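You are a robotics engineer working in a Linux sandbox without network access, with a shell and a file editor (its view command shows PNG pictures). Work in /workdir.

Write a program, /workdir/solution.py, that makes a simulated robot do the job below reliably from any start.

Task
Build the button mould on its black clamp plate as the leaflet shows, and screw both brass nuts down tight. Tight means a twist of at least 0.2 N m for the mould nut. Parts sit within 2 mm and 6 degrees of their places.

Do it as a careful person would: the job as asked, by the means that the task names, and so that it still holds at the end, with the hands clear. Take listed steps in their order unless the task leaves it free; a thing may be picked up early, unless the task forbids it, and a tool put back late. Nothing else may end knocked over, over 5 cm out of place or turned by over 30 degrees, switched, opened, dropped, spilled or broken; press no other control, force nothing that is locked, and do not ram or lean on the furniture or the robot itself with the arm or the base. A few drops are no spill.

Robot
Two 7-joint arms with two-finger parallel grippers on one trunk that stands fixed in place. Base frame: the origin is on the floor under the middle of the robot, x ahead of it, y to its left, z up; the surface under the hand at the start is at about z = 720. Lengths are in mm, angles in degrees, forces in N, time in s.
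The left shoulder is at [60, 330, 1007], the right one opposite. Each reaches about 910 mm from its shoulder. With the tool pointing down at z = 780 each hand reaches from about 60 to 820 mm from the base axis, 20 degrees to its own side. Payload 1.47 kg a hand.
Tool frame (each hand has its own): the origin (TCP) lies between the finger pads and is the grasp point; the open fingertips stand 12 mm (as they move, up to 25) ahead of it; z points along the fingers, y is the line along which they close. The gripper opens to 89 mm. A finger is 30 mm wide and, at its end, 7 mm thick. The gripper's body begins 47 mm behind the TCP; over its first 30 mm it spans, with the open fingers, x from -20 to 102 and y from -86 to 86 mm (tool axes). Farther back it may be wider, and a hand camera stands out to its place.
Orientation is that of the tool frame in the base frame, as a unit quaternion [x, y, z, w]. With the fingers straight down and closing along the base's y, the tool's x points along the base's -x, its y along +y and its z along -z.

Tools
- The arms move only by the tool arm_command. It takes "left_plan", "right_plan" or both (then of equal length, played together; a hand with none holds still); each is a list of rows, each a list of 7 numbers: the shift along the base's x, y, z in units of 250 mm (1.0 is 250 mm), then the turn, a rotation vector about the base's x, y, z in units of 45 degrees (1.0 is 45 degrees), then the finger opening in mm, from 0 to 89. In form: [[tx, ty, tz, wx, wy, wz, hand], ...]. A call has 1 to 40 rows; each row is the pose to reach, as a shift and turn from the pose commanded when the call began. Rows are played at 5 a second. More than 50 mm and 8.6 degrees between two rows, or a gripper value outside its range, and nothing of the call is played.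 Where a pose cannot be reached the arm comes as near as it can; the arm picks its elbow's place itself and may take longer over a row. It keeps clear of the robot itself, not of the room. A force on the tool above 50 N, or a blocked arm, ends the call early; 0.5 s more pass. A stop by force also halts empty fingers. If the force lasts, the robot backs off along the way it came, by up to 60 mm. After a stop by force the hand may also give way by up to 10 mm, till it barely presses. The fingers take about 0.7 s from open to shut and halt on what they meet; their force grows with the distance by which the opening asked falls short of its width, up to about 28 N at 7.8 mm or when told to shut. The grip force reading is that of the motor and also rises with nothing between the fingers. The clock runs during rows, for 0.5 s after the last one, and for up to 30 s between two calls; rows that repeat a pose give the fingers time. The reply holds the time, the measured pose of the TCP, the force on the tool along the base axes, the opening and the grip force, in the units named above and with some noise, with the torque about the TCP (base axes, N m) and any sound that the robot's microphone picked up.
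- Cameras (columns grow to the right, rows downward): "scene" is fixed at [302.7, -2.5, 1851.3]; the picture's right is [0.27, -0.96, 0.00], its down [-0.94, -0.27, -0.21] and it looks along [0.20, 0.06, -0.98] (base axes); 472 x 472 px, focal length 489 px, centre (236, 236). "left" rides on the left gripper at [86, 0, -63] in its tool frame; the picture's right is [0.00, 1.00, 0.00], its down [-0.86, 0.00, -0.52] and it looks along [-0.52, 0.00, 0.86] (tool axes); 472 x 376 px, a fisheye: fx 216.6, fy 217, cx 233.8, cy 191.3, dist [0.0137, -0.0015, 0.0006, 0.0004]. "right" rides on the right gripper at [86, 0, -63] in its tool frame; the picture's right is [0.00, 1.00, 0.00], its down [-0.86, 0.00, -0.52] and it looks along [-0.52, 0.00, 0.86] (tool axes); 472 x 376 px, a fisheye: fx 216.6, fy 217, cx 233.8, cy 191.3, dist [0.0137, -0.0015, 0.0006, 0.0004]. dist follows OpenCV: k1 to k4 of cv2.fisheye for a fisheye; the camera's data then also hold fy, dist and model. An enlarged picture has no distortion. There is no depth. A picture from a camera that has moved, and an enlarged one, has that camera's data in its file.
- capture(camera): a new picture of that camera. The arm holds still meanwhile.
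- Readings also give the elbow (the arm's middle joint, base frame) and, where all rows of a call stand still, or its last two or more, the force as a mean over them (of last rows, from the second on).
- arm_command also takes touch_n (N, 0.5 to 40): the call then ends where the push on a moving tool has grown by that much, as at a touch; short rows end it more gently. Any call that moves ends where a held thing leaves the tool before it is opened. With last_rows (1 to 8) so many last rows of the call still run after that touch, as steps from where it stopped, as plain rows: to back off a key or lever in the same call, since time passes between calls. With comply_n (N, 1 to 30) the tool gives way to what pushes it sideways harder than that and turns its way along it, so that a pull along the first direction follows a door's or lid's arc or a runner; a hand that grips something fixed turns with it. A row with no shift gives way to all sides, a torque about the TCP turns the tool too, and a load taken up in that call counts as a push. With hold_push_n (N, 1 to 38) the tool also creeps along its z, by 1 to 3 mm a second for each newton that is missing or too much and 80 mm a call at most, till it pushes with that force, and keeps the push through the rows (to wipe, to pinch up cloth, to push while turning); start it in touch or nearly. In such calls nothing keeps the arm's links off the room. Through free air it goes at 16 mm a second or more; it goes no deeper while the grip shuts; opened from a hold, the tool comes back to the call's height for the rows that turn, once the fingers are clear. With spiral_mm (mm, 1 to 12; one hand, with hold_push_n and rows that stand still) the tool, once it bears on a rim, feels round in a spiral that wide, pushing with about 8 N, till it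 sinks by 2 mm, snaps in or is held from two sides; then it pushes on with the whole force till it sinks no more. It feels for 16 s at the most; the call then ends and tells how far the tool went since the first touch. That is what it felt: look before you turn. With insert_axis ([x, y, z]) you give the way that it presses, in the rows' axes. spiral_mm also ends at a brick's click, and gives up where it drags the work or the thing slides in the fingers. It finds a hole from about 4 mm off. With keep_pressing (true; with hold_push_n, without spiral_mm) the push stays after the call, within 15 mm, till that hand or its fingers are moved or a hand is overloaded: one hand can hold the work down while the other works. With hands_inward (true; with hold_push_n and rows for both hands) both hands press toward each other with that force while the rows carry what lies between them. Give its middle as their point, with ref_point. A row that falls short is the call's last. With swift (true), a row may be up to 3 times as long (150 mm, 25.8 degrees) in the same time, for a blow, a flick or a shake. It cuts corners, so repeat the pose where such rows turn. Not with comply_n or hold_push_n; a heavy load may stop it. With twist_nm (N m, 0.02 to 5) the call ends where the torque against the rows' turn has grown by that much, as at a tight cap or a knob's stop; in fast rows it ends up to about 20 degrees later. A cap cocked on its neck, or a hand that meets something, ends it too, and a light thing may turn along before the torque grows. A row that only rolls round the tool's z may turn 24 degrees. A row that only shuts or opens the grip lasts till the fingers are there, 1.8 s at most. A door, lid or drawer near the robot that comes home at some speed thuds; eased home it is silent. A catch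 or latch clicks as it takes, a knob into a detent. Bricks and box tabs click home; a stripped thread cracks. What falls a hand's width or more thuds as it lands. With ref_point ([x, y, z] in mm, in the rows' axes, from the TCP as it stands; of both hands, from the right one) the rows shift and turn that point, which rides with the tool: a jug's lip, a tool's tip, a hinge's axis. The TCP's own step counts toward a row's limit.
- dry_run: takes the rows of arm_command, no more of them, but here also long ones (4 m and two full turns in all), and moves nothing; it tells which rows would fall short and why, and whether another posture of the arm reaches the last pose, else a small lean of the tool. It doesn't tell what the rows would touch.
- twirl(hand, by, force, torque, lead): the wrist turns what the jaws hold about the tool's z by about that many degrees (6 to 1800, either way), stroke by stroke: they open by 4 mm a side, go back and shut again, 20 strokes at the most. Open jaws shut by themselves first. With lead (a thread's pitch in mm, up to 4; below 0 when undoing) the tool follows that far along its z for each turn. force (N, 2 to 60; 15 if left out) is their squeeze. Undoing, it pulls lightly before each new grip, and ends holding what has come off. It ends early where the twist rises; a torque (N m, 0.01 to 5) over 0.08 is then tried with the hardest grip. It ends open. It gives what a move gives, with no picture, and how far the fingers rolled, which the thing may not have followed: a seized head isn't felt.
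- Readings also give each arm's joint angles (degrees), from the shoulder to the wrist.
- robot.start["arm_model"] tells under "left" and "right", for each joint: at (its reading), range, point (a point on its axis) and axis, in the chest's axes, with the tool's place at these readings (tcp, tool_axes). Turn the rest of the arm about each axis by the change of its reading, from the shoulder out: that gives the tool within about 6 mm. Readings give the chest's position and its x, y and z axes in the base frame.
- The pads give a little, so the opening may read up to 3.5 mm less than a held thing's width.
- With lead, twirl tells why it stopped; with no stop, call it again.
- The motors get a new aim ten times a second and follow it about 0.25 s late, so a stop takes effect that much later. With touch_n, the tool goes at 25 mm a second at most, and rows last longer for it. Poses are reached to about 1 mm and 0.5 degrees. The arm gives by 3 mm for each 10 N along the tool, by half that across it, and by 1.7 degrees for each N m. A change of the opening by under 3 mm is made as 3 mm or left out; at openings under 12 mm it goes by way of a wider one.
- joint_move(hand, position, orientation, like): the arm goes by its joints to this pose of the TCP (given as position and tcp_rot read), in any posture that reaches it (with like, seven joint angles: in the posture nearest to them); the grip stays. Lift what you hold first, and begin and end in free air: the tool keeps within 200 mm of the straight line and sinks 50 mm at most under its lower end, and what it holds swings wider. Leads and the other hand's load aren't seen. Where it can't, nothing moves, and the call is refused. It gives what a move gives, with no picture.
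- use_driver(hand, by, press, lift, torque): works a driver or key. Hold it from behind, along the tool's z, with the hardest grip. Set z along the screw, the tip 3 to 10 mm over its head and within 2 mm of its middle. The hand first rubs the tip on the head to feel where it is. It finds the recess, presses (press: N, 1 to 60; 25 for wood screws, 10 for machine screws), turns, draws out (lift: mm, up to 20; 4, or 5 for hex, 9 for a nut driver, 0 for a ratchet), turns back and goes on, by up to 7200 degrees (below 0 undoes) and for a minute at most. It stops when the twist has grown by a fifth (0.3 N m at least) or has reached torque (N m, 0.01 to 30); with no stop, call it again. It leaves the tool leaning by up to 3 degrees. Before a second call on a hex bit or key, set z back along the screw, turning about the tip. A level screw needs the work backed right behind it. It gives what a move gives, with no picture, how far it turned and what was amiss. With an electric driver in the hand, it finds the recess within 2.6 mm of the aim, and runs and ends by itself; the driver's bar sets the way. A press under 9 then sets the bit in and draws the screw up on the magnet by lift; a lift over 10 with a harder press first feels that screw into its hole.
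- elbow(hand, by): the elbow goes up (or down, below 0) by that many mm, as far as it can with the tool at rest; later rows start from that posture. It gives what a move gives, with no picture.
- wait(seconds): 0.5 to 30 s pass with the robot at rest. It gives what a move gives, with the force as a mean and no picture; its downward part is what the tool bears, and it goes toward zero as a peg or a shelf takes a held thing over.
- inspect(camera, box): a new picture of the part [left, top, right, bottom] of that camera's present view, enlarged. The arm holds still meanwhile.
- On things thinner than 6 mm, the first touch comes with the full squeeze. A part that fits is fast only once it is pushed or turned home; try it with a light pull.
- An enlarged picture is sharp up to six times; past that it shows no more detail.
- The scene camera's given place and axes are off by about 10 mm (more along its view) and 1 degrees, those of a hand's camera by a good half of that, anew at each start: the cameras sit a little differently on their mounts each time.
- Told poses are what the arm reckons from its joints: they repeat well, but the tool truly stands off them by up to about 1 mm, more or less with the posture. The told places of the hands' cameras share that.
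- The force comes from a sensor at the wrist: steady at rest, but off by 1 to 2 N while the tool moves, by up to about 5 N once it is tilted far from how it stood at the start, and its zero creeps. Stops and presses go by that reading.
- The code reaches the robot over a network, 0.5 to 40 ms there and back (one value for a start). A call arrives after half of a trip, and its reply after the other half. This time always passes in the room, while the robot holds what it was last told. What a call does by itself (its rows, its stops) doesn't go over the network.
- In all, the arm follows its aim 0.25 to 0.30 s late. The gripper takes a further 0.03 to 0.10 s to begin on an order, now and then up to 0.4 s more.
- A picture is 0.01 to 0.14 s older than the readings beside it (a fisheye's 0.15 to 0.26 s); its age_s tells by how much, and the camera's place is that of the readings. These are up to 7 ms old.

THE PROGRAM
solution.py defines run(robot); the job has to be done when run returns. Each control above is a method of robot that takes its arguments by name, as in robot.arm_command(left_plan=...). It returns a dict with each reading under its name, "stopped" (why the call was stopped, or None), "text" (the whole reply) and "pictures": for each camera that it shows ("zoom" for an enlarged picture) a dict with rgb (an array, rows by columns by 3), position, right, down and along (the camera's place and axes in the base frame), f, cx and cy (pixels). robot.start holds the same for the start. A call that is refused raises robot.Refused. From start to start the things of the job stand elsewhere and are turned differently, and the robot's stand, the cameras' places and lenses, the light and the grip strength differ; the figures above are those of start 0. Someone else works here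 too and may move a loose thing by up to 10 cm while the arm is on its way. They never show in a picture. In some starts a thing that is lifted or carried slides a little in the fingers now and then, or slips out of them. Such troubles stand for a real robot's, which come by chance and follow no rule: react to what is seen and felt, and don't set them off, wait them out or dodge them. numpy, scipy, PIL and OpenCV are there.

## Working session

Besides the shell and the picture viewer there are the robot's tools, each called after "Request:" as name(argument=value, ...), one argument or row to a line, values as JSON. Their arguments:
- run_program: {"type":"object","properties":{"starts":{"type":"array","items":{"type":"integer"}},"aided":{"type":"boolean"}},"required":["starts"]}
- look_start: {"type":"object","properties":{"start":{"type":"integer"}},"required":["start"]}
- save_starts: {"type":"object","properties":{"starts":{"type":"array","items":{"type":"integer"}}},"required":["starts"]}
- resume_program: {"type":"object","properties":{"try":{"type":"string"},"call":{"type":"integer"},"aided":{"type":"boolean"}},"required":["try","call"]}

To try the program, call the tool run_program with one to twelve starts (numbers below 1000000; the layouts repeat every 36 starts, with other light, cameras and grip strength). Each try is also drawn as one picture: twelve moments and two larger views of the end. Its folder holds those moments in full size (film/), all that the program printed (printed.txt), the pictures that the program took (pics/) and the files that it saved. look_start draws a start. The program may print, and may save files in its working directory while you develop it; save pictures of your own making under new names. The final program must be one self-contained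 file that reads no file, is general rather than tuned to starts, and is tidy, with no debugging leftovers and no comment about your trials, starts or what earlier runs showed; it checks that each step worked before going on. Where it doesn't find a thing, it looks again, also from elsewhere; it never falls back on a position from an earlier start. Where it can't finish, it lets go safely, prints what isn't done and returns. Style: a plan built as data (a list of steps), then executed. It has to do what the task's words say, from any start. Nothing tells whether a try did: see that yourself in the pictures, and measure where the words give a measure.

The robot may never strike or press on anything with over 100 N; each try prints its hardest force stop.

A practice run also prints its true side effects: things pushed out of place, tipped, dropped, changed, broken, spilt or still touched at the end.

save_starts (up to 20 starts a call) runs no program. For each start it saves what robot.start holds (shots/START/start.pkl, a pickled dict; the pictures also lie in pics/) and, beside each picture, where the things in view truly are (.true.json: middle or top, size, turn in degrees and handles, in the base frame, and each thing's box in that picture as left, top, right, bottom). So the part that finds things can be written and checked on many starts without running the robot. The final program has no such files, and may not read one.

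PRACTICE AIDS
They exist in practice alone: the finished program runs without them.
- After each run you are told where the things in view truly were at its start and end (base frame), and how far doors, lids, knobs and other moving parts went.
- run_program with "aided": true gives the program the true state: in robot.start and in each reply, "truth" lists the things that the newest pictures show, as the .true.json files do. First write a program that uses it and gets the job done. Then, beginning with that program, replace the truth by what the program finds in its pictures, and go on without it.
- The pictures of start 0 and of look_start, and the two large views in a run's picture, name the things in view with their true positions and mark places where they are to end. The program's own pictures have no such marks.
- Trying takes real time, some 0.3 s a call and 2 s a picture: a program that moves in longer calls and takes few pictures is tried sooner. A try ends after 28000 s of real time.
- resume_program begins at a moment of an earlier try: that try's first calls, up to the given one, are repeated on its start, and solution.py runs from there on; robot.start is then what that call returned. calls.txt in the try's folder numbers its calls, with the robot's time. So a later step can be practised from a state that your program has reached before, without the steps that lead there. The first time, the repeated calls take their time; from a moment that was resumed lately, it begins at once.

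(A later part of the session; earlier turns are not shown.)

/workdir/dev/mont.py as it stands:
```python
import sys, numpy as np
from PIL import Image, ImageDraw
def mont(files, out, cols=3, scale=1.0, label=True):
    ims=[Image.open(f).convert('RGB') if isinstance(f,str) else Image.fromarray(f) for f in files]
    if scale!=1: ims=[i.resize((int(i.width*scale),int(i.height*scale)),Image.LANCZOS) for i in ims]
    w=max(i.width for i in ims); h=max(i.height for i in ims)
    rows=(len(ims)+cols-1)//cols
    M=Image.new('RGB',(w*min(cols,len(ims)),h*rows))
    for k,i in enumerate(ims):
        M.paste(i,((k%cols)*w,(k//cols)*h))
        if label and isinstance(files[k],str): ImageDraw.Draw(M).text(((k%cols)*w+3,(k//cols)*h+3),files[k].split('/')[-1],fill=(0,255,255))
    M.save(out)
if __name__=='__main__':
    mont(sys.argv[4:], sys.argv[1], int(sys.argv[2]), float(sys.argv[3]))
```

```bash
cd /workdir; cat src/c_arm.py src/d_vision.py
```

```text
# -------------------------------------------------------------------------------------- arms

CAMERA = pose((86, 0, -63.4), np.array([[0, 1, 0], [-.8553, 0, -.5181], [-.5181, 0, .8553]]).T)
UPPER_AND_FOREARM, WRIST_OFFSET, WRIST_TO_TCP = 648.8, 76.0, 247.0
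TRAVEL_Z = 875.0
HAND_SKIN = hand(89).skin()[::7]


class Arm:
    """One arm with its gripper and camera. Poses are those of the tool, as the arm tells them."""

    def __init__(self, robot, side):
        self.robot, self.side = robot, side
        self.sign = 1 if side == 'left' else -1
        start = robot.start
        self.shoulder = np.add(start['chest position'], start['arm_model'][side]['point'][0])
        self.lens = start['pictures'][side]
        self.home = pose(self.shoulder * [1, 1, 0] + [400, self.sign * 130, 980], tool_axes(self.sign * 18))
        self.mount, self.table_chroma = np.eye(4), None
        self.take(start)
        self.aim = self.tool
        self.asked = self.opening

    def take(self, reply):
        def read(name):
            return np.array(reply[f'{self.side}_{name}'], float)
        self.tool = pose(read('position'), Rotation.from_quat(read('tcp_rot')).as_matrix())
        self.force, self.moment = read('force'), read('moment')
        self.opening, self.joints = float(read('opening')), read('joint angles')
        return reply

    def bearing(self, tool):
        return heading(tool[:3, 3] - WRIST_TO_TCP * tool[:3, 2] - self.shoulder)

    def roll(self, tool):
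        """How far the last joint stands from the middle of its range."""
        return wrap(heading(tool[:3, 0]) - self.bearing(tool))

    def spare_reach(self, tool):
        out = tool[:3, 3] - WRIST_TO_TCP * tool[:3, 2] - self.shoulder
        along = out @ tool[:3, 2]
        return UPPER_AND_FOREARM - np.hypot(norm(out - along * tool[:3, 2]) - WRIST_OFFSET, along)

    def play(self, poses, opening=None, **options):
        """One call through these poses; returns why it ended early, or None."""
        if opening is not None:
            self.asked = float(np.clip(opening, 0, 89))
        rows = []
        for target in poses:
            turn = Rotation.from_matrix(target[:3, :3] @ self.aim[:3, :3].T).as_rotvec(degrees=True)
            rows.append([*((target[:3, 3] - self.aim[:3, 3]) / 250), *(turn / 45), self.asked])
        reply = self.take(self.robot.arm_command(**{f'{self.side}_plan': rows}, **options))
        self.aim = self.tool if reply['stopped'] else poses[-1]
        return reply['stopped']

    def line(self, start, end, step, turn=8.0):
        """Poses from start to end; the yaw goes the way that the last joint can."""
        def numbers(tool, roll):
            yaw = heading(tool[:3, 0])
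            yaw += 360 * round((self.bearing(tool) + roll - yaw) / 360)
            plain = tool_axes(yaw, lean_of(tool))
            return np.r_[tool[:3, 3], yaw, lean_of(tool), untwist(pose(axes=plain.T @ tool[:3, :3]))[3:]]
        a, b = numbers(start, self.roll(start)), numbers(end, self.roll(end))
        count = int(max(1, np.ceil(norm((b - a)[:3]) / step), np.ceil(norm((b - a)[3:]) / turn)))
        return [pose(v[:3], tool_axes(*v[3:5])) @ twist([0, 0, 0, *v[5:]])
                for v in np.linspace(a, b, count + 1)[1:]]

    def go(self, *waypoints, step=45.0, opening=None, rest=1, **options):
        """Straight lines through the waypoints; returns why it ended early, or None."""
        poses = []
        for start, end in zip((self.aim, *waypoints), waypoints):
            poses += self.line(start, end, step)
        poses += [poses[-1]] * rest
        while poses:
            turns = [norm(untwist(inv(self.aim) @ target)[3:]) for target in poses[:40]]
            count = next((i for i, turn in enumerate(turns) if turn > 165), len(turns))
            stopped = self.play(poses[:count], opening, **options)
            if stopped:
                return stopped
            poses = poses[count:]
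        return None

    def move(self, *waypoints, **options):
        stopped = self.go(*waypoints, **options)
        miss = untwist(inv(waypoints[-1]) @ self.tool)
        if stopped or norm(miss[:3]) > 4 or norm(miss[3:]) > 2:
            self.aim = self.tool
            raise Trouble(f'the {self.side} hand did not get there ({stopped or "out of reach"})')

    def fingers(self, opening):
        self.play([self.aim] * 2, opening)

    def rest(self):
        self.take(self.robot.wait(seconds=0.5))

    def straighten(self):
        """At home, back into the posture with the elbow up."""
        if abs(self.joints[2]) > 50:
            self.take(self.robot.joint_move(
                hand=self.side, position=list(self.home[:3, 3]),
                orientation=list(Rotation.from_matrix(self.home[:3, :3]).as_quat()),
                like=[-18, 0, 0, 120, 0, 60, 0]))
            self.aim = self.tool

    def camera(self):
        return self.tool @ CAMERA @ self.mount

    def look(self, points):
        """An enlarged picture that holds these points, as far as the lens shows them."""
        seen = carry(inv(self.camera()), points)
        flat = np.clip(seen[:, :2] / np.maximum(seen[:, 2:], 1), (-1.5, -1.15), (1.5, 1.0))
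        low, high = flat.min(0), flat.max(0)
        half = np.maximum((high - low) / 2, 0.17)
        corners = (low + high) / 2 + half * np.array([[-1, -1], [1, -1], [-1, 1], [1, 1]])
        radius = np.maximum(norm(corners, axis=1, keepdims=True), 1e-6)
        lens = self.lens
        u, v = (corners * np.arctan(radius) / radius * lens['f'] + (lens['cx'], lens['cy'])).T
        rows, columns = lens['rgb'].shape[:2]
        box = np.clip([max(u[0], u[2]), max(v[0], v[1]), min(u[1], u[3]), min(v[2], v[3])],
                      0, [columns, rows] * 2)
        reply = self.robot.inspect(camera=self.side, box=[float(edge) for edge in box])
        return View(reply['pictures']['zoom'], self)


def overhead(point, height, yaw, lean):
    """The tool pose that puts the camera that high over a point."""
    axes = tool_axes(yaw, lean)
    return pose(np.add(point, (0, 0, height)) - axes @ CAMERA[:3, 3], axes)


def square(point, half):
    return np.add(point, [(a * half, b * half, 0) for a in (-1, 1) for b in (-1, 1)])


def grown(points, by):
    return np.vstack([points + way * by for way in (*np.eye(3), *-np.eye(3))])


# ------------------------------------------------------------------------------------ vision

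OPPONENTS = np.array([[.577, .577, .577], [1.06, -1.06, 0], [.5, .5, -1]], np.float32)
CLEAR_EDGE = 0.06


class View:
    """An enlarged picture from a hand's camera."""

    def __init__(self, picture, arm):
        left, _, right = np.linalg.svd(np.array([picture[k] for k in ('right', 'down', 'along')]).T)
        self.told, self.arm = pose(picture['position'], left @ right), arm
        self.tool = self.told @ inv(CAMERA)
        self.fingers = Shape(solids=hand(arm.opening).moved(self.tool).solids[6:-1])
        self.focal, self.centre = picture['f'], np.array([picture['cx'], picture['cy']]) - 0.5
        self.rgb = picture['rgb']
        self.size = np.array(self.rgb.shape[1::-1])

    @property
    def camera(self):
        return self.told @ self.arm.mount

    def smooth(self):
        return cv2.GaussianBlur(self.rgb.astype(np.float32), (0, 0), 0.8)

    def pixels(self, points):
        """Where points, given in the camera's frame, fall."""
        return self.centre + self.focal * points[..., :2] / np.maximum(points[..., 2:], 1)

    def shows(self, points, border=3):
        pixels = self.pixels(carry(inv(self.camera), points))
        return ((pixels > border) & (pixels < self.size - 1 - border)).all(-1)

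    def clear(self, points, hiding):
        """Which of these points are in the picture with nothing before them."""
        clear = self.shows(points)
        clear[clear] = ~(self.fingers + hiding).hides(self.camera[:3, 3], points[clear], 0.7)
        return clear


def sample(image, pixels):
    pixels = pixels.astype(np.float32)
    return cv2.remap(image, pixels[..., 0], pixels[..., 1], cv2.INTER_LINEAR, borderMode=cv2.BORDER_REPLICATE)


def nearest_edges(image, pixels, normals, radius):
    """For each pixel, how far along its normal the best edge lies, and that edge's contrast."""
    step = max(1.0, radius / 8)
    count = int(np.ceil(radius / step))
    offsets = np.arange(-count - 2, count + 3) * step
    line = pixels[:, None] + offsets[:, None] * normals[:, None]
    along = normals[:, None, ::-1] * (1, -1)
    profile = np.mean([sample(image, line + aside * along) for aside in (-2, 0, 2)], axis=0)
    slope = norm((profile[:, 2:] - profile[:, :-2]) @ OPPONENTS.T, axis=2)
    before, here, after = slope[:, :-2], slope[:, 1:-1], slope[:, 2:]
    peaks = np.where((here >= before) & (here > after), here / (profile[:, 2:-2].mean(2) + 30), 0)
    best = (np.arange(len(pixels)), (np.sqrt(peaks) * np.exp(-(offsets[2:-2] / radius) ** 2)).argmax(1))
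    bend = np.minimum(before[best] - 2 * here[best] + after[best], -1e-9)
    nudge = np.clip((before[best] - after[best]) / bend / 2, -0.5, 0.5)
    return offsets[2:-2][best[1]] + nudge * step, peaks[best]


class Match:
    """The edges of a shape that one view shows, and where the picture has them."""

    def __init__(self, view, image, shape, seen, radius, hiding):
        edges = shape.visible(inv(seen)[:3, 3])
        edges = edges[view.clear(carry(view.camera @ seen, edges[:, 0]), hiding)]
        self.view, self.points = view, edges[:, 0]
        local = carry(seen, self.points)
        pixels = view.pixels(local)
        along = view.pixels(carry(seen, self.points + 0.1 * edges[:, 1])) - pixels
        self.normals = along[:, ::-1] * (1, -1) / np.maximum(norm(along, axis=1, keepdims=True), 1e-9)
        self.found, self.contrast, self.scale = pixels, np.zeros(0), 1.0
        if len(edges):
            self.scale = view.focal / np.median(local[:, 2])
            offsets, self.contrast = nearest_edges(image, pixels, self.normals, max(2.0, radius * self.scale))
            self.found = pixels + offsets[:, None] * self.normals

    def misses(self, seen):
        """In mm, across each edge."""
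        return ((self.view.pixels(carry(seen, self.points)) - self.found) * self.normals).sum(1) / self.scale


def adjust(views, shape, seen_by, spread, radius, hiding=Shape()):
    """Finds the numbers x for which the shape, posed by seen_by(x) in each view's camera frame,
    lies on the pictures' edges; spread tells how far each may be from 0. Gives x and the share
    of the edges that were met."""
    spread = np.array(spread, float)
    free = np.flatnonzero(spread)
    images = [view.smooth() for view in views]
    x = np.zeros(len(spread))
    for reach in np.geomspace(radius, 0.9, 3 + int(radius)):
        matches = [Match(view, image, shape, seen, reach, hiding)
                   for view, image, seen in zip(views, images, seen_by(x))]
        contrast = np.concatenate([match.contrast for match in matches])
        if len(contrast) < 12:
            return x, 0.0

        def misses(numbers):
            return np.concatenate([match.misses(seen) for match, seen in zip(matches, seen_by(numbers))])
        miss = misses(x)
        slopes = np.array([misses(x + 0.01 * np.eye(len(x))[i]) - miss for i in free]).T / 0.01
        change = np.zeros(len(free))
        for _ in range(4):
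            weight = np.minimum(contrast / 0.2, 1) ** 2 / (1 + ((miss + slopes @ change) / (reach / 4)) ** 2)
            weighed = slopes.T * weight / (0.7 * reach) ** 2
            change = -np.linalg.solve(weighed @ slopes + np.diag(spread[free] ** -2),
                                      weighed @ miss + x[free] / spread[free] ** 2)
        x[free] += change
    return x, float(np.mean((np.abs(misses(x)) < 0.6) & (contrast > CLEAR_EDGE)))


def fit(views, shape, guess, spread, radius, hiding=Shape()):
    """The shape's pose near the guess, and the share of its edges that were met."""
    x, share = adjust(views, shape, lambda x: [inv(view.camera) @ guess @ twist(x) for view in views],
                      spread, radius, hiding)
    return guess @ twist(x), share


def chroma(rgb):
    """Red over green and green over blue; shadow leaves them as they are."""
    return -np.diff(np.log(rgb + 6.0), axis=-1)


def likeness(rgb, colour, table):
    """From 0 to 1: how well pixels show a colour, which is told against the table's. Glare half counts."""
    colour, seen = np.array(colour, np.float32), chroma(rgb) - table.astype(np.float32)
    like = np.exp(-((seen - colour) ** 2).sum(-1) / max(0.55 * norm(colour), 0.12) ** 2)
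    return np.maximum(like, np.clip((rgb.max(-1) - 235) / 20, 0, 0.6))


def ground_map(views, grid, colour):
    """For each point of a level grid: its edge, as a vector at twice the edge's angle, and its
    likeness to a colour, both as means over the views."""
    total = np.zeros((*grid.shape[:2], 4), np.float32)
    for view in views:
        shown = 8 * np.argwhere(view.shows(grid[::8, ::8]))
        if not len(shown):
            continue
        patch = tuple(slice(max(0, low - 8), high + 8) for low, high in zip(shown.min(0), shown.max(0)))
        flat = sample(view.smooth(), view.pixels(carry(inv(view.camera), grid[patch])))
        by_x, by_y = np.gradient(flat @ OPPONENTS.T, axis=(0, 1))
        edge = ((by_x + 1j * by_y) ** 2).sum(2) / (flat.mean(2) + 30) ** 2
        edge /= np.abs(edge) + CLEAR_EDGE ** 2
        layers = edge.real, edge.imag, likeness(flat, colour, view.arm.table_chroma), np.ones(edge.shape)
        total[patch] += np.dstack(layers) * view.shows(grid[patch])[..., None]
    return total[..., :3] / np.maximum(total[..., 3:], 1)


def sightings(views, kind, low, high, yaws):
    """The likeliest poses of a kind of thing on the table, between two corners, with their scores."""
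    face = kind.face.edges
    level = kind.height
    edges = kind.shape.visible(np.array([0, 0, 5000.]))
    edges = edges[np.abs(edges[:, 0, 2] - level) < 4]
    size = norm(np.vstack([edges, face])[:, 0, :2], axis=1).max()
    cell = 1 + int(size > 26) + int(size > 90)
    half = int(size / cell) + 2
    cells = (np.subtract(high, low) // cell).astype(int) + 2 * half
    x, y = np.mgrid[:cells[0] * cell, :cells[1] * cell] + np.reshape(low, (2, 1, 1)) - half * cell - (cell - 1) / 2
    ground = ground_map(views, np.dstack([x, y, np.full(x.shape, TABLE + level)]), kind.colour)
    layers = cv2.split(cv2.resize(ground, tuple(cells[::-1]), interpolation=cv2.INTER_AREA))

    def mean_over(layer, points, weights):
        pattern = np.zeros((2 * half + 1,) * 2, np.float32)
        np.add.at(pattern, tuple(np.rint(points[:, :2] / cell + half).astype(int).T), weights / len(points))
        return cv2.filter2D(layer, -1, pattern)[half:-half, half:-half]
    scores = []
    for yaw in yaws:
        turn = upright(0, 0, 0, yaw)
        points, ways = carry(turn, edges[:, 0]), carry(turn, edges[:, 1])
        wanted = -(ways[:, 0] + 1j * ways[:, 1]) ** 2
        scores.append((mean_over(layers[0], points, wanted.real) + mean_over(layers[1], points, wanted.imag))
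                      * mean_over(layers[2], carry(turn, face[:, 0]), 1.0))
    best, which = np.max(scores, axis=0), np.argmax(scores, axis=0)
    peaks = np.argwhere((best >= cv2.dilate(best, np.ones((9, 9)))) & (best > 0.03))
    return [(float(best[peak]), Thing(kind, upright(*(low + cell * np.array(peak)), yaw=yaws[which[peak]])))
            for peak in sorted(map(tuple, peaks), key=best.__getitem__, reverse=True)[:80]]


def settle(views, thing, radius=3.0, hiding=Shape()):
    """Slides a thing on its support to where the views show it; gives the share of edges met."""
    views = [view for view in views if view.shows(thing.shape.edges[:, 0]).mean() > 0.2]
    spread = [radius, radius, 0, 0, 0, 2 * bool(thing.kind.symmetry)]
    fits = [fit([view], thing.kind.shape, thing.pose, spread, radius, hiding) for view in views]
    if not fits:
        return 0.0
    weights = [share ** 4 * view.shows(thing.shape.edges[:, 0]).mean() ** 2 + 1e-9 for view, (_, share) in zip(views, fits)]
    thing.pose = thing.pose @ twist(np.average([untwist(inv(thing.pose) @ found) for found, _ in fits], 0, weights))
    return float(np.mean([share for _, share in fits]))
```

```bash
cd /workdir; cat src/e_bench.py src/f_planner.py; cat dev/lib.py dev/t1.py dev/t2.py
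```

```text
# ------------------------------------------------------------------------------------- bench

WHOLE_TABLE = np.array([[240, -580], [950, 580]])
STATIONS = ((400, 410), (400, 140), (750, 140), (750, 410))


class Bench:
    """What stands where on the table, and the ways to find that out."""

    def __init__(self, robot):
        self.arms = [Arm(robot, side) for side in SIDES]
        self.mould = CLAMP.shape    # with the parts that are in, in the clamp plate's frame
        self.clamp = {}             # its pose as each arm has it
        self.fixtures, self.loose, self.leaflet, self.rack = [], [], None, None
        self.todo = list(PLAN)

    def scenery(self, arm, but=None):
        return self.mould.moved(self.clamp[arm]) + together(
            thing for thing in self.fixtures + self.loose if thing is not but)

    def use(self, arm):
        for other in self.arms:
            if other is not arm:
                self.fly(other, other.home)
                other.straighten()

    def pulled_back(self, arm, tool):
        """This pose, or the nearest one toward the shoulder that is in reach and off the leaflet."""
        back = pose(np.append((arm.shoulder - tool[:3, 3])[:2], 0) / norm((arm.shoulder - tool[:3, 3])[:2]) * 8)
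        for _ in range(40):
            if arm.spare_reach(tool) > 12 and (
                    self.leaflet is None or self.leaflet.shape.distance(carry(tool, HAND_SKIN)).min() > 12):
                break
            tool = back @ tool
        return tool

    def fly(self, arm, target, height=TRAVEL_Z, **options):
        """Up, across and down."""
        if np.abs(arm.aim - target).max() < 0.01:
            return
        up, over = (raised(tool, max(0, height - tool[2, 3])) for tool in (arm.aim, target))
        across = [up, *arm.line(up, over, 45)]
        arm.move(*(self.pulled_back(arm, tool) for tool in across), target, **options)

    def scan(self, arm, point, yaw=0.0):
        """Four enlarged pictures from high over a point."""
        point = np.append(point[:2], TABLE)
        self.fly(arm, self.pulled_back(arm, overhead(point, 340, yaw, 15)), opening=89)
        return [arm.look(square(corner, 125)) for corner in square(point, 80)]

    def survey(self, shift=0):
        views = []
        for arm in self.arms:
            self.use(arm)
            own = [view for x, y in STATIONS for view in self.scan(arm, (x - shift, arm.sign * (y - shift)))]
            arm.table_chroma = np.median([chroma(view.rgb[::8, ::8]) for view in own], axis=(0, 1, 2))
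            views += own
        return views

    def calibrate(self, arm, clamp):
        """Views of the clamp plate from all round tell how the camera sits on the hand."""
        self.use(arm)
        marks = CLAMP.shape.edges[::12, 0]
        seen = []

        def misses(x):
            return np.concatenate([x[:6] / [6, 6, 6, .7, .7, .7]] + [
                (carry(told @ twist(x[:6]) @ plate_pose, marks) - carry(upright(*x[6:8], yaw=x[8]), marks)).ravel() / 2
                for told, plate_pose in seen])
        x = np.r_[np.zeros(6), clamp[:2, 3], heading(clamp[:, 0])]
        for roll, lean, aside in ((-110, 0, 0), (-70, 15, 70), (-30, 30, -70), (0, 5, 70),
                                  (30, 25, 70), (70, 10, -70), (110, 0, 0)):
            axes = tool_axes(heading(clamp[:3, 3] - arm.shoulder) + roll, lean)
            tool = pose(clamp[:3, 3] - axes @ carry(CAMERA, (aside, -55, 230)), axes)
            self.fly(arm, self.pulled_back(arm, raised(tool, max(0, TRAVEL_Z - tool[2, 3]))))
            view = arm.look(grown(carry(clamp, marks), 15))
            guesses = sightings([view], CLAMP, x[6:8] - 30, x[6:8] + 30, x[8] + np.arange(-4.5, 5, 1.5))[:2]
            fits = [fit([view], CLAMP.shape, guess.pose, [5, 5, 12, 1, 1, 2], 9) for _, guess in guesses]
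            found, share = max(fits, key=lambda result: result[1], default=(None, 0))
            if share > 0.6:
                seen.append((view.told, inv(view.camera) @ found))
                x = least_squares(misses, x, loss='soft_l1', f_scale=0.4).x
                arm.mount, clamp = twist(x[:6]), upright(*x[6:8], yaw=x[8])
        if len(seen) < 4:
            raise Trouble('the clamp plate was not seen clearly')
        self.clamp[arm] = clamp

    def find_fixtures(self, views):
        self.fixtures = []
        for kind in (LEAFLET, RACK, STAND):
            yaws = np.arange(-125, -55, 1.0) if kind is LEAFLET else kind.yaws
            rated = []
            for score, thing in self.free(sightings(views, kind, *WHOLE_TABLE, yaws), 3):
                radius = 15 if kind is LEAFLET else 4
                near = [view for view in views if view.shows(thing.shape.edges[:, 0]).any()]
                thing.pose, share = fit(near, kind.shape, thing.pose, [radius, 4, 0, 0, 0, 1], radius)
                rated.append((score * (1 + share), thing))
            if not rated:
                raise Trouble(f'the {kind.name} was not found')
            self.fixtures.append(max(rated, key=lambda entry: entry[0])[1])
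            self.leaflet = self.fixtures[0]
        self.rack = self.fixtures[1]

    def free(self, seen, count, but=None):
        """The first sightings that do not lie in something that is already known."""
        known = self.scenery(self.arms[0], but)
        if self.leaflet:
            known += Shape(solids=(between((-225, 0, -10), (225, 400, 300)),)).moved(self.leaflet.pose)
        return list(itertools.islice((entry for entry in seen if not entry[1].overlaps(known)), count))

    def take_stock(self, views, low, high):
        """Finds the loose parts between two corners anew, the large ones first."""
        def inside(thing):
            return (low < thing.pose[:2, 3]).all() and (thing.pose[:2, 3] < high).all()
        self.loose = [thing for thing in self.loose if not inside(thing)]
        wanted = [step.kind for step in self.todo]
        for large in (True, False):
            seen = []
            for kind in dict.fromkeys(wanted):
                if (kind.size > 20) == large and kind is not PIN:
                    seen += self.free(sightings(views, kind, low, high, kind.yaws), 3 if large else 5)
            if not large and PIN in wanted:
                pins = (Thing(PIN, self.rack.pose @ pose((x, 0, 4))) for x in (72, 24, -24, -72))
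                seen += [(0.6, pin) for pin in pins if inside(pin)]
            rated = [(score, settle(views, thing, hiding=self.near(thing)), thing) for score, thing in seen if score > .2]
            for score, share, thing in sorted(rated, key=lambda entry: -entry[0] * entry[1]):
                if share > 0.42 and score * share > 0.22 and thing.kind in wanted and self.free([(score, thing)], 1, thing.kind is PIN and self.rack):
                    wanted.remove(thing.kind)
                    self.loose.append(thing)

    def near(self, thing, arm=None):
        """What stands close enough to a thing to hide it or to be in the hand's way."""
        solids = self.scenery(arm or self.arms[0], thing).solids
        return Shape(solids=tuple(solid for solid in solids if solid.distance(thing.top[None])[0] < 170))

    def explore(self):
        for shift in (0, 60, -40):
            views = self.survey(shift)
            seen = [entry for arm in self.arms for entry in
                    sightings([view for view in views if view.arm is arm], CLAMP, *WHOLE_TABLE, CLAMP.yaws)[:2]]
            for _, clamp in sorted(seen, key=lambda entry: -entry[0])[:1]:
                try:
                    for arm in self.arms[::-1]:
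                        self.calibrate(arm, clamp.pose)
                    self.find_fixtures(views)
                    return self.take_stock(views, *WHOLE_TABLE)
                except Trouble as trouble:
                    print(f'Looking again: {trouble}.')
        raise Trouble('the clamp plate, the rack or the leaflet was not found')


# ----------------------------------------------------------------------------------- planner

PLAY = 9.0      # how much wider than a part the fingers stand before and after a grip


@dataclass(eq=False)
class Move:
    """A way for one hand to take a thing from its pose to a seat."""
    cost: float
    arm: Arm
    thing: Thing
    start: np.ndarray   # the thing's pose, turned to suit the hand as far as its shape allows
    seat: np.ndarray
    hold: np.ndarray    # the tool's pose in the thing's frame


def holds(kind, leans):
    """Poses of the tool in a part's frame, each with its cost."""
    shifts = (0, 6) if not kind.symmetry else (0, -6, 6) if kind is RISER else (0, -6, 6, -12, 12, -20, 20)
    for lean, shift in itertools.product(leans, shifts):
        axes = tool_axes(0, lean)
        tips = np.array([shift, 0, kind.tips + 15 * axes[2, 0]])
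        bite = kind.height - (kind.tips if kind.symmetry else tips[2] - shift * axes[2, 0] / axes[0, 0])
        if bite > 3.5:
            yield abs(lean) / 8 + (shift / 8) ** 2 + 20 / bite, pose(tips - fingertip(kind.width) * axes[:, 2], axes)


def strain(arm, tool, rise):
    """The cost of a pose for the arm, which also has to stand that much higher."""
    spare, roll = min(arm.spare_reach(tool), arm.spare_reach(raised(tool, rise))), abs(arm.roll(tool))
    if spare < 2 or roll > 160:
        return np.inf
    return (max(0, 35 - spare) / 8) ** 2 + (roll / 100) ** 4


def crowding(tool, gripper, cloud):
    """The cost of what stands close to the hand."""
    lowest = carry(tool, gripper.solids[6].skin())[:, 2].min()
    cloud = cloud[(cloud[:, 2] > lowest - 2) & (norm(cloud[:, :2] - tool[:2, 3], axis=1) < 190)]
    distance = gripper.distance(carry(inv(tool), cloud))
    if lowest < TABLE + 1.7 or distance.min(initial=9) < 1.7:
        return np.inf
    return (7 - distance[cloud[:, 2] > lowest].min(initial=7)) ** 2 / 2


def easiest(arm, kind, places, hold, cloud, rise):
    """Of these poses of a part, and their like by its symmetry, the one that suits a hold best."""
    turns = [upright(0, 0, 0, yaw) for yaw in np.arange(0, 360, kind.symmetry or 15)]
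    gripper = hand(kind.width + PLAY, kind.width)
    rated = [(strain(arm, place @ turn @ hold, rise), place @ turn) for place in places for turn in turns]
    best, choice = np.inf, None
    for cost, place in sorted(rated, key=lambda entry: entry[0]):
        if cost >= best:
            break
        cost += crowding(place @ hold, gripper, cloud)
        if cost < best:
            best, choice = cost, place
    return best, choice


def best_move(bench, things, seats, rise, leans=(0, 10, 20, 30)):
    """The easiest way to take one of these things to one of the seats that seats(arm) gives."""
    best = Move(np.inf, *[None] * 5)
    for arm, thing in itertools.product(bench.arms, things):
        cloud = bench.scenery(arm, thing).skin()
        for cost, hold in sorted(holds(thing.kind, leans), key=lambda entry: entry[0]):
            if cost >= best.cost:
                break
            taking, start = easiest(arm, thing.kind, [thing.pose], hold, cloud, 45)
            if cost + taking < best.cost:
                giving, seat = easiest(arm, thing.kind, seats(arm), hold, cloud, rise)
                if cost + taking + giving < best.cost:
                    best = Move(cost + taking + giving, arm, thing, start, seat, hold)
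    return best


def free_spots(bench, thing):
    """Poses on the table, in easy reach of both hands, that leave a thing most room."""
    spots = [upright(x, y, yaw=yaw) for x in range(340, 600, 15) for y in range(-180, 181, 15)
             for yaw in ((-60, -30, 0, 30, 60, 90) if thing.kind.symmetry else (0,))]
    kind = thing.kind
    outline = np.vstack([kind.shape.edges[::10, 0], [(0, side * (kind.width / 2 + 18), 0) for side in (-1, 0, 1)]])
    points = np.array([carry(spot, outline * (1, 1, 0) + (0, 0, 5)) for spot in spots])
    room = bench.scenery(bench.arms[0], thing).distance(points.reshape(-1, 3)).reshape(len(spots), -1).min(1)
    worth = np.minimum(room, 45) - np.array([gap(spot, upright(480, 0)) for spot in spots]) / 20
    return [spots[i] for i in np.argsort(-worth)[:4] if room[i] > 4]
import glob,pickle,sys,time
sys.path.insert(0,'/workdir/dev')
from mont import mont
for f in sorted(glob.glob('/workdir/src/*.py')): exec(compile(open(f).read(),f,'exec'))
np.set_printoptions(precision=2,suppress=True,linewidth=170)
class FakeArm:
    def __init__(s,side): s.side=side; s.mount=np.eye(4); s.opening=89.
def load(run):
    P,T=pickle.load(open(f'/workdir/runs/{run}/pics.pkl','rb'))
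    arms={s:FakeArm(s) for s in SIDES}; V=[]
    for p in P:
        a=arms[p.get('side','left')]; a.opening=p.get('opening',89.); v=View(p,a); v.tag=p.get('tag'); V.append(v)
    return V,arms,T
def draw(v,items,scale=1.,hiding=Shape(),color=(0,255,255)):
    im=cv2.resize(v.rgb,None,fx=scale,fy=scale,interpolation=cv2.INTER_CUBIC)
    for sh,T in items:
        e=sh.visible(carry(inv(T),v.camera[:3,3])); X=carry(T,e[:,0]); X=X[v.clear(X,hiding)]
        for u in (v.pixels(carry(inv(v.camera),X))+.5)*scale-.5:
            cv2.circle(im,(int(round(u[0]*8)),int(round(u[1]*8))),5,color,-1,cv2.LINE_AA,3)
    return im
exec(open('/workdir/dev/lib.py').read())
MO=pickle.load(open('/workdir/dev/mounts.pkl','rb')); OUT={}
for run in list(MO)[int(sys.argv[1])::2]:
    V,arms,T=load(run); sv=[v for v in V if v.tag=='survey']; t0=time.time()
    b=Bench.__new__(Bench); b.arms=list(arms.values()); b.mould=CLAMP.shape; b.clamp={a:MO[run]['M'] for a in b.arms}; b.fixtures=[]; b.loose=[]; b.leaflet=None; b.todo=list(PLAN)
    for s,a in arms.items():
        a.table_chroma=np.median([chroma(v.rgb[::8,::8]) for v in sv if v.arm is a],axis=(0,1,2)); a.mount=MO[run][s]
    S={}; st=settle
    def settle(views,thing,*a,**k): q=st(views,thing,*a,**k); thing.q=q; return q
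    si=sightings
    def sightings(*a):
        r=si(*a)
        for s,t in r: t.s=s; S.setdefault(t.kind.name,[]).append(t)
        return r
    b.find_fixtures(sv); t1=time.time(); b.take_stock(sv,*WHOLE_TABLE); settle=st; sightings=si
    print(run,len(b.loose),round(t1-t0,1),round(time.time()-t1,1),[(t.kind.name,untwist(t.pose)[[0,1,5]],round(t.s,2),round(t.q,2)) for t in b.fixtures])
    o=[]
    for t in sorted(b.loose,key=lambda t:t.kind.name):
        d=min([norm(t.pose[:2,3]-x['centre'][:2]) for n,x in T.values() if x['name']==t.kind.name]+[99])
        o.append(f"{t.kind.name.split()[t.kind.name.split()[0] in('ejector','core','return','guide','mould','locating') and t.kind.name[-5:]!='plate'][:4]} {getattr(t,'s',0):.2f}*{t.q:.2f} {d:.0f}")
    print('   ',' | '.join(o))
    rej=sorted([(t.s*t.q,t) for L in S.values() for t in L if hasattr(t,'q') and t not in b.loose+b.fixtures and t.kind.width],key=lambda e:-e[0])[:4]
    print('    rejected',[(t.kind.name,round(t.s,2),round(t.q,2),t.pose[:2,3].round(),any(t.overlaps(u.shape) for u in b.loose)) for _,t in rej])
    pickle.dump([(t.kind.name,t.pose) for t in b.fixtures+b.loose]+[('clamp plate',MO[run]['M'])],open(f'/workdir/dev/layout_{run}.pkl','wb'))
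exec(open('/workdir/dev/lib.py').read())
import json
KINDS={k.name:k for k in [CLAMP,RACK,STAND,LEAFLET]+[s.kind for s in PLAN]}
class R: pass
def bench_for(n,lay):
    r=R(); r.start=pickle.load(open(f'/workdir/shots/{n}/start.pkl','rb')); b=Bench(r)
    th=[Thing(KINDS[k],p) for k,p in lay]; b.fixtures=th[:3]; b.leaflet,b.rack=th[:2]; b.loose=th[3:-1]; b.clamp={a:th[-1].pose for a in b.arms}; return b
if __name__=='__main__':
  for f in sorted(glob.glob('/workdir/dev/layout_*.pkl'))[int(sys.argv[1])::2]:
    n=int(f.split('start')[1][:-4]); b=bench_for(n,pickle.load(open(f,'rb'))); t0=time.time(); o=[]
    for st in PLAN:
        th=[t for t in b.loose if t.kind is st.kind]; tag=''
        if not th: o.append('MISSING'); continue
        for k in range(2):
            m=best_move(b,th,lambda a:[b.clamp[a]@pose(st.seat)],st.entry-st.seat[2]+10,(0,) if st.kind is NUT else (0,10,20,30))
            if m.cost<25 or k: break
            rs=[best_move(b,[t],lambda a,s=free_spots(b,t):s,30) for t in th]; r=min(rs,key=lambda m:m.cost); tag=f'RELAY({m.cost:.0f}->{r.cost:.0f})'
            if r.arm: r.thing.pose=r.seat
        if m.arm is None: o.append(f'{st.kind.name} {tag} NONE'); b.loose.remove(th[0])
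        else:
            o.append(f"{st.kind.name[:4]}{st.kind.name[-3:]} {tag}{m.arm.side[0]} c{m.cost:.0f} l{lean_of(m.hold):.0f} s{carry(m.hold,(0,0,fingertip(st.kind.width)))[0]:.0f} y{heading((m.seat@m.hold)[:,0]):.0f}"); b.loose.remove(m.thing)
        b.mould=b.mould+st.kind.shape.moved(pose(st.seat))
    print(n,b.clamp[b.arms[0]][:2,3].round(),round(time.time()-t0),' | '.join(o))
```

```bash
cd /workdir; ls; ls dev runs; cat solution.py; cat dev/collect.py | head -60; cat dev/mont.py; ls runs/008_start1 runs/008_start1/pics | head -40
```

```text
dev
pics
runs
shots
solution.py
src
start0
dev:
__pycache__
collect.py
kinds0.py
layout_007_start0.pkl
layout_007_start13.pkl
layout_008_start1.pkl
layout_008_start2.pkl
layout_008_start3.pkl
layout_008_start4.pkl
layout_008_start5.pkl
layout_008_start6.pkl
layout_008_start7.pkl
layout_008_start8.pkl
lib.py
lib0.py
m10.py
m11.py
m12.py
m13.py
m14.py
m5.py
m6.py
m7.py
m8.py
m9.py
meas0.py
meas1.py
meas2.py
meas3.py
meas4.py
mont.py
mounts.pkl
t1.py
t2.py
vis0.py

runs:
002_start0
003_start0
004_start0
005_start16
006_start0
007_start0
007_start13
008_start1
008_start2
008_start3
008_start4
008_start5
008_start6
008_start7
008_start8
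exec(open('/workdir/dev/collect.py').read())
import pickle, time
exec(open('/workdir/src/a_base.py').read()); exec(open('/workdir/src/c_arm.py').read())
PICS=[]; TRUTH={}
LOG=open('log.txt','w')
def log(*a): print(*a,file=LOG,flush=True)
class View:
    def __init__(s,pic,arm):
        pic=dict(pic); pic.update(side=arm.side,opening=arm.opening,tool=arm.tool,joints=arm.joints,tag=TAG[0]); PICS.append(pic)
        log(TAG[0],arm.side,np.round(arm.tool[:3,3]),round(arm.roll(arm.tool)),round(arm.spare_reach(arm.tool)),arm.joints,pic['f'])
TAG=['']
class Spy:
    def __init__(s,r): s.r=r; s.start=r.start; s.note(r.start)
    def note(s,reply):
        for t in reply.get('truth',[]): TRUTH.setdefault((t['name'],tuple(t['centre'])),(len(PICS),t))
        return reply
    def __getattr__(s,n): return lambda **k: s.note(getattr(s.r,n)(**k))
def run(robot):
    robot=Spy(robot)
    arms=[Arm(robot,s) for s in SIDES]
    for a in arms: a.park(); log(a.joints)
    pins=[k[1] for k in TRUTH if k[0]=='ejector pin']
    for a in arms:
        for x,y in ((400,410),(400,140),(750,140),(750,410)):
            P=np.array([x,y*a.sign,TABLE]); TAG[0]='survey'
            a.travel(overhead(P,340,0,15))
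            for q in square(P,80): a.look(square(q,125))
        pins=[k[1] for k in TRUTH if k[0]=='ejector pin']
        if not pins: a.park(); continue
        M=np.array([pins[0][0]-125,round((pins[0][1]-58)/50)*50. if len(pins)<2 else np.mean([p[1] for p in pins[:2]])-58,TABLE+14])
        az=heading(M-a.shoulder)
        for roll,lean in ((-110,0),(-55,15),(0,30),(0,5),(55,15),(110,0)):
            TAG[0]='calib'
            R=tool_axes(az+roll,lean)
            T=pose(M-R@(CAMERA[:3,3]+CAMERA[:3,:3]@[0,-55,215]),R)
            T=raised(T,max(0,870-T[2,3]))
            while a.spare_reach(T)<15: T=pose(-10*np.array([np.cos(np.radians(az)),np.sin(np.radians(az)),0]))@T
            a.travel(T,height=870)
            for s in(1,-1): a.look(np.vstack([square(M+[0,s*55,0],55),square(M+[0,s*63,92],8)]))
        a.park(); log(a.joints)
    pickle.dump((PICS,TRUTH),open('pics.pkl','wb'))
import sys, numpy as np
from PIL import Image, ImageDraw
def mont(files, out, cols=3, scale=1.0, label=True):
    ims=[Image.open(f).convert('RGB') if isinstance(f,str) else Image.fromarray(f) for f in files]
    if scale!=1: ims=[i.resize((int(i.width*scale),int(i.height*scale)),Image.LANCZOS) for i in ims]
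    w=max(i.width for i in ims); h=max(i.height for i in ims)
    rows=(len(ims)+cols-1)//cols
    M=Image.new('RGB',(w*min(cols,len(ims)),h*rows))
    for k,i in enumerate(ims):
        M.paste(i,((k%cols)*w,(k//cols)*h))
        if label and isinstance(files[k],str): ImageDraw.Draw(M).text(((k%cols)*w+3,(k//cols)*h+3),files[k].split('/')[-1],fill=(0,255,255))
    M.save(out)
if __name__=='__main__':
    mont(sys.argv[4:], sys.argv[1], int(sys.argv[2]), float(sys.argv[3]))
runs/008_start1:
calls.txt
film
film.png
log.txt
pics
pics.pkl
printed.txt
solution.py

runs/008_start1/pics:
000_left.json
000_left.png
000_right.json
000_right.png
000_scene.json
000_scene.png
008_zoom.json
008_zoom.png
009_zoom.json
009_zoom.png
010_zoom.json
010_zoom.png
011_zoom.json
011_zoom.png
013_zoom.json
013_zoom.png
014_zoom.json
014_zoom.png
015_zoom.json
015_zoom.png
016_zoom.json
016_zoom.png
019_zoom.json
019_zoom.png
020_zoom.json
020_zoom.png
021_zoom.json
021_zoom.png
022_zoom.json
```

View /workdir/start0/pics/000_scene.png

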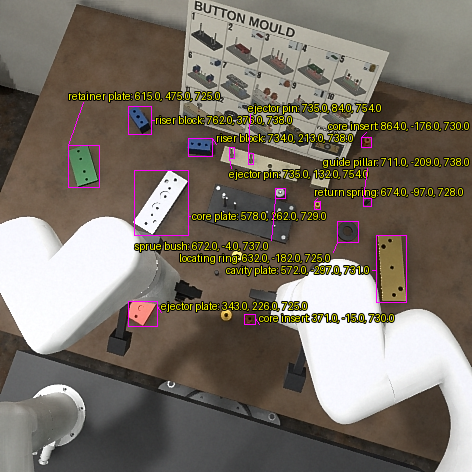

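```bash
cd /workdir; ls pics; ls runs/002_start0 runs/002_start0/pics runs/003_start0 runs/003_start0/pics | head -120
```

```text
runs/002_start0:
calls.txt
film
film.png
pics
printed.txt
solution.py

runs/002_start0/pics:
000_left.json
000_left.png
000_right.json
000_right.png
000_scene.json
000_scene.png
001_zoom.json
001_zoom.png
002_zoom.json
002_zoom.png
003_zoom.json
003_zoom.png
004_zoom.json
004_zoom.png
005_zoom.json
005_zoom.png
006_zoom.json
006_zoom.png

runs/003_start0:
calls.txt
film
film.png
leaf0.png
leaf12.png
leaf4.png
leaf8.png
pics
printed.txt
solution.py

runs/003_start0/pics:
000_left.json
000_left.png
000_right.json
000_right.png
000_scene.json
000_scene.png
001_zoom.json
001_zoom.png
002_zoom.json
002_zoom.png
003_zoom.json
003_zoom.png
004_zoom.json
004_zoom.png
005_zoom.json
005_zoom.png
006_zoom.json
006_zoom.png
007_zoom.json
007_zoom.png
008_zoom.json
008_zoom.png
009_zoom.json
009_zoom.png
010_zoom.json
010_zoom.png
011_zoom.json
011_zoom.png
012_zoom.json
012_zoom.png
013_zoom.json
013_zoom.png
014_zoom.json
014_zoom.png
015_zoom.json
015_zoom.png
```

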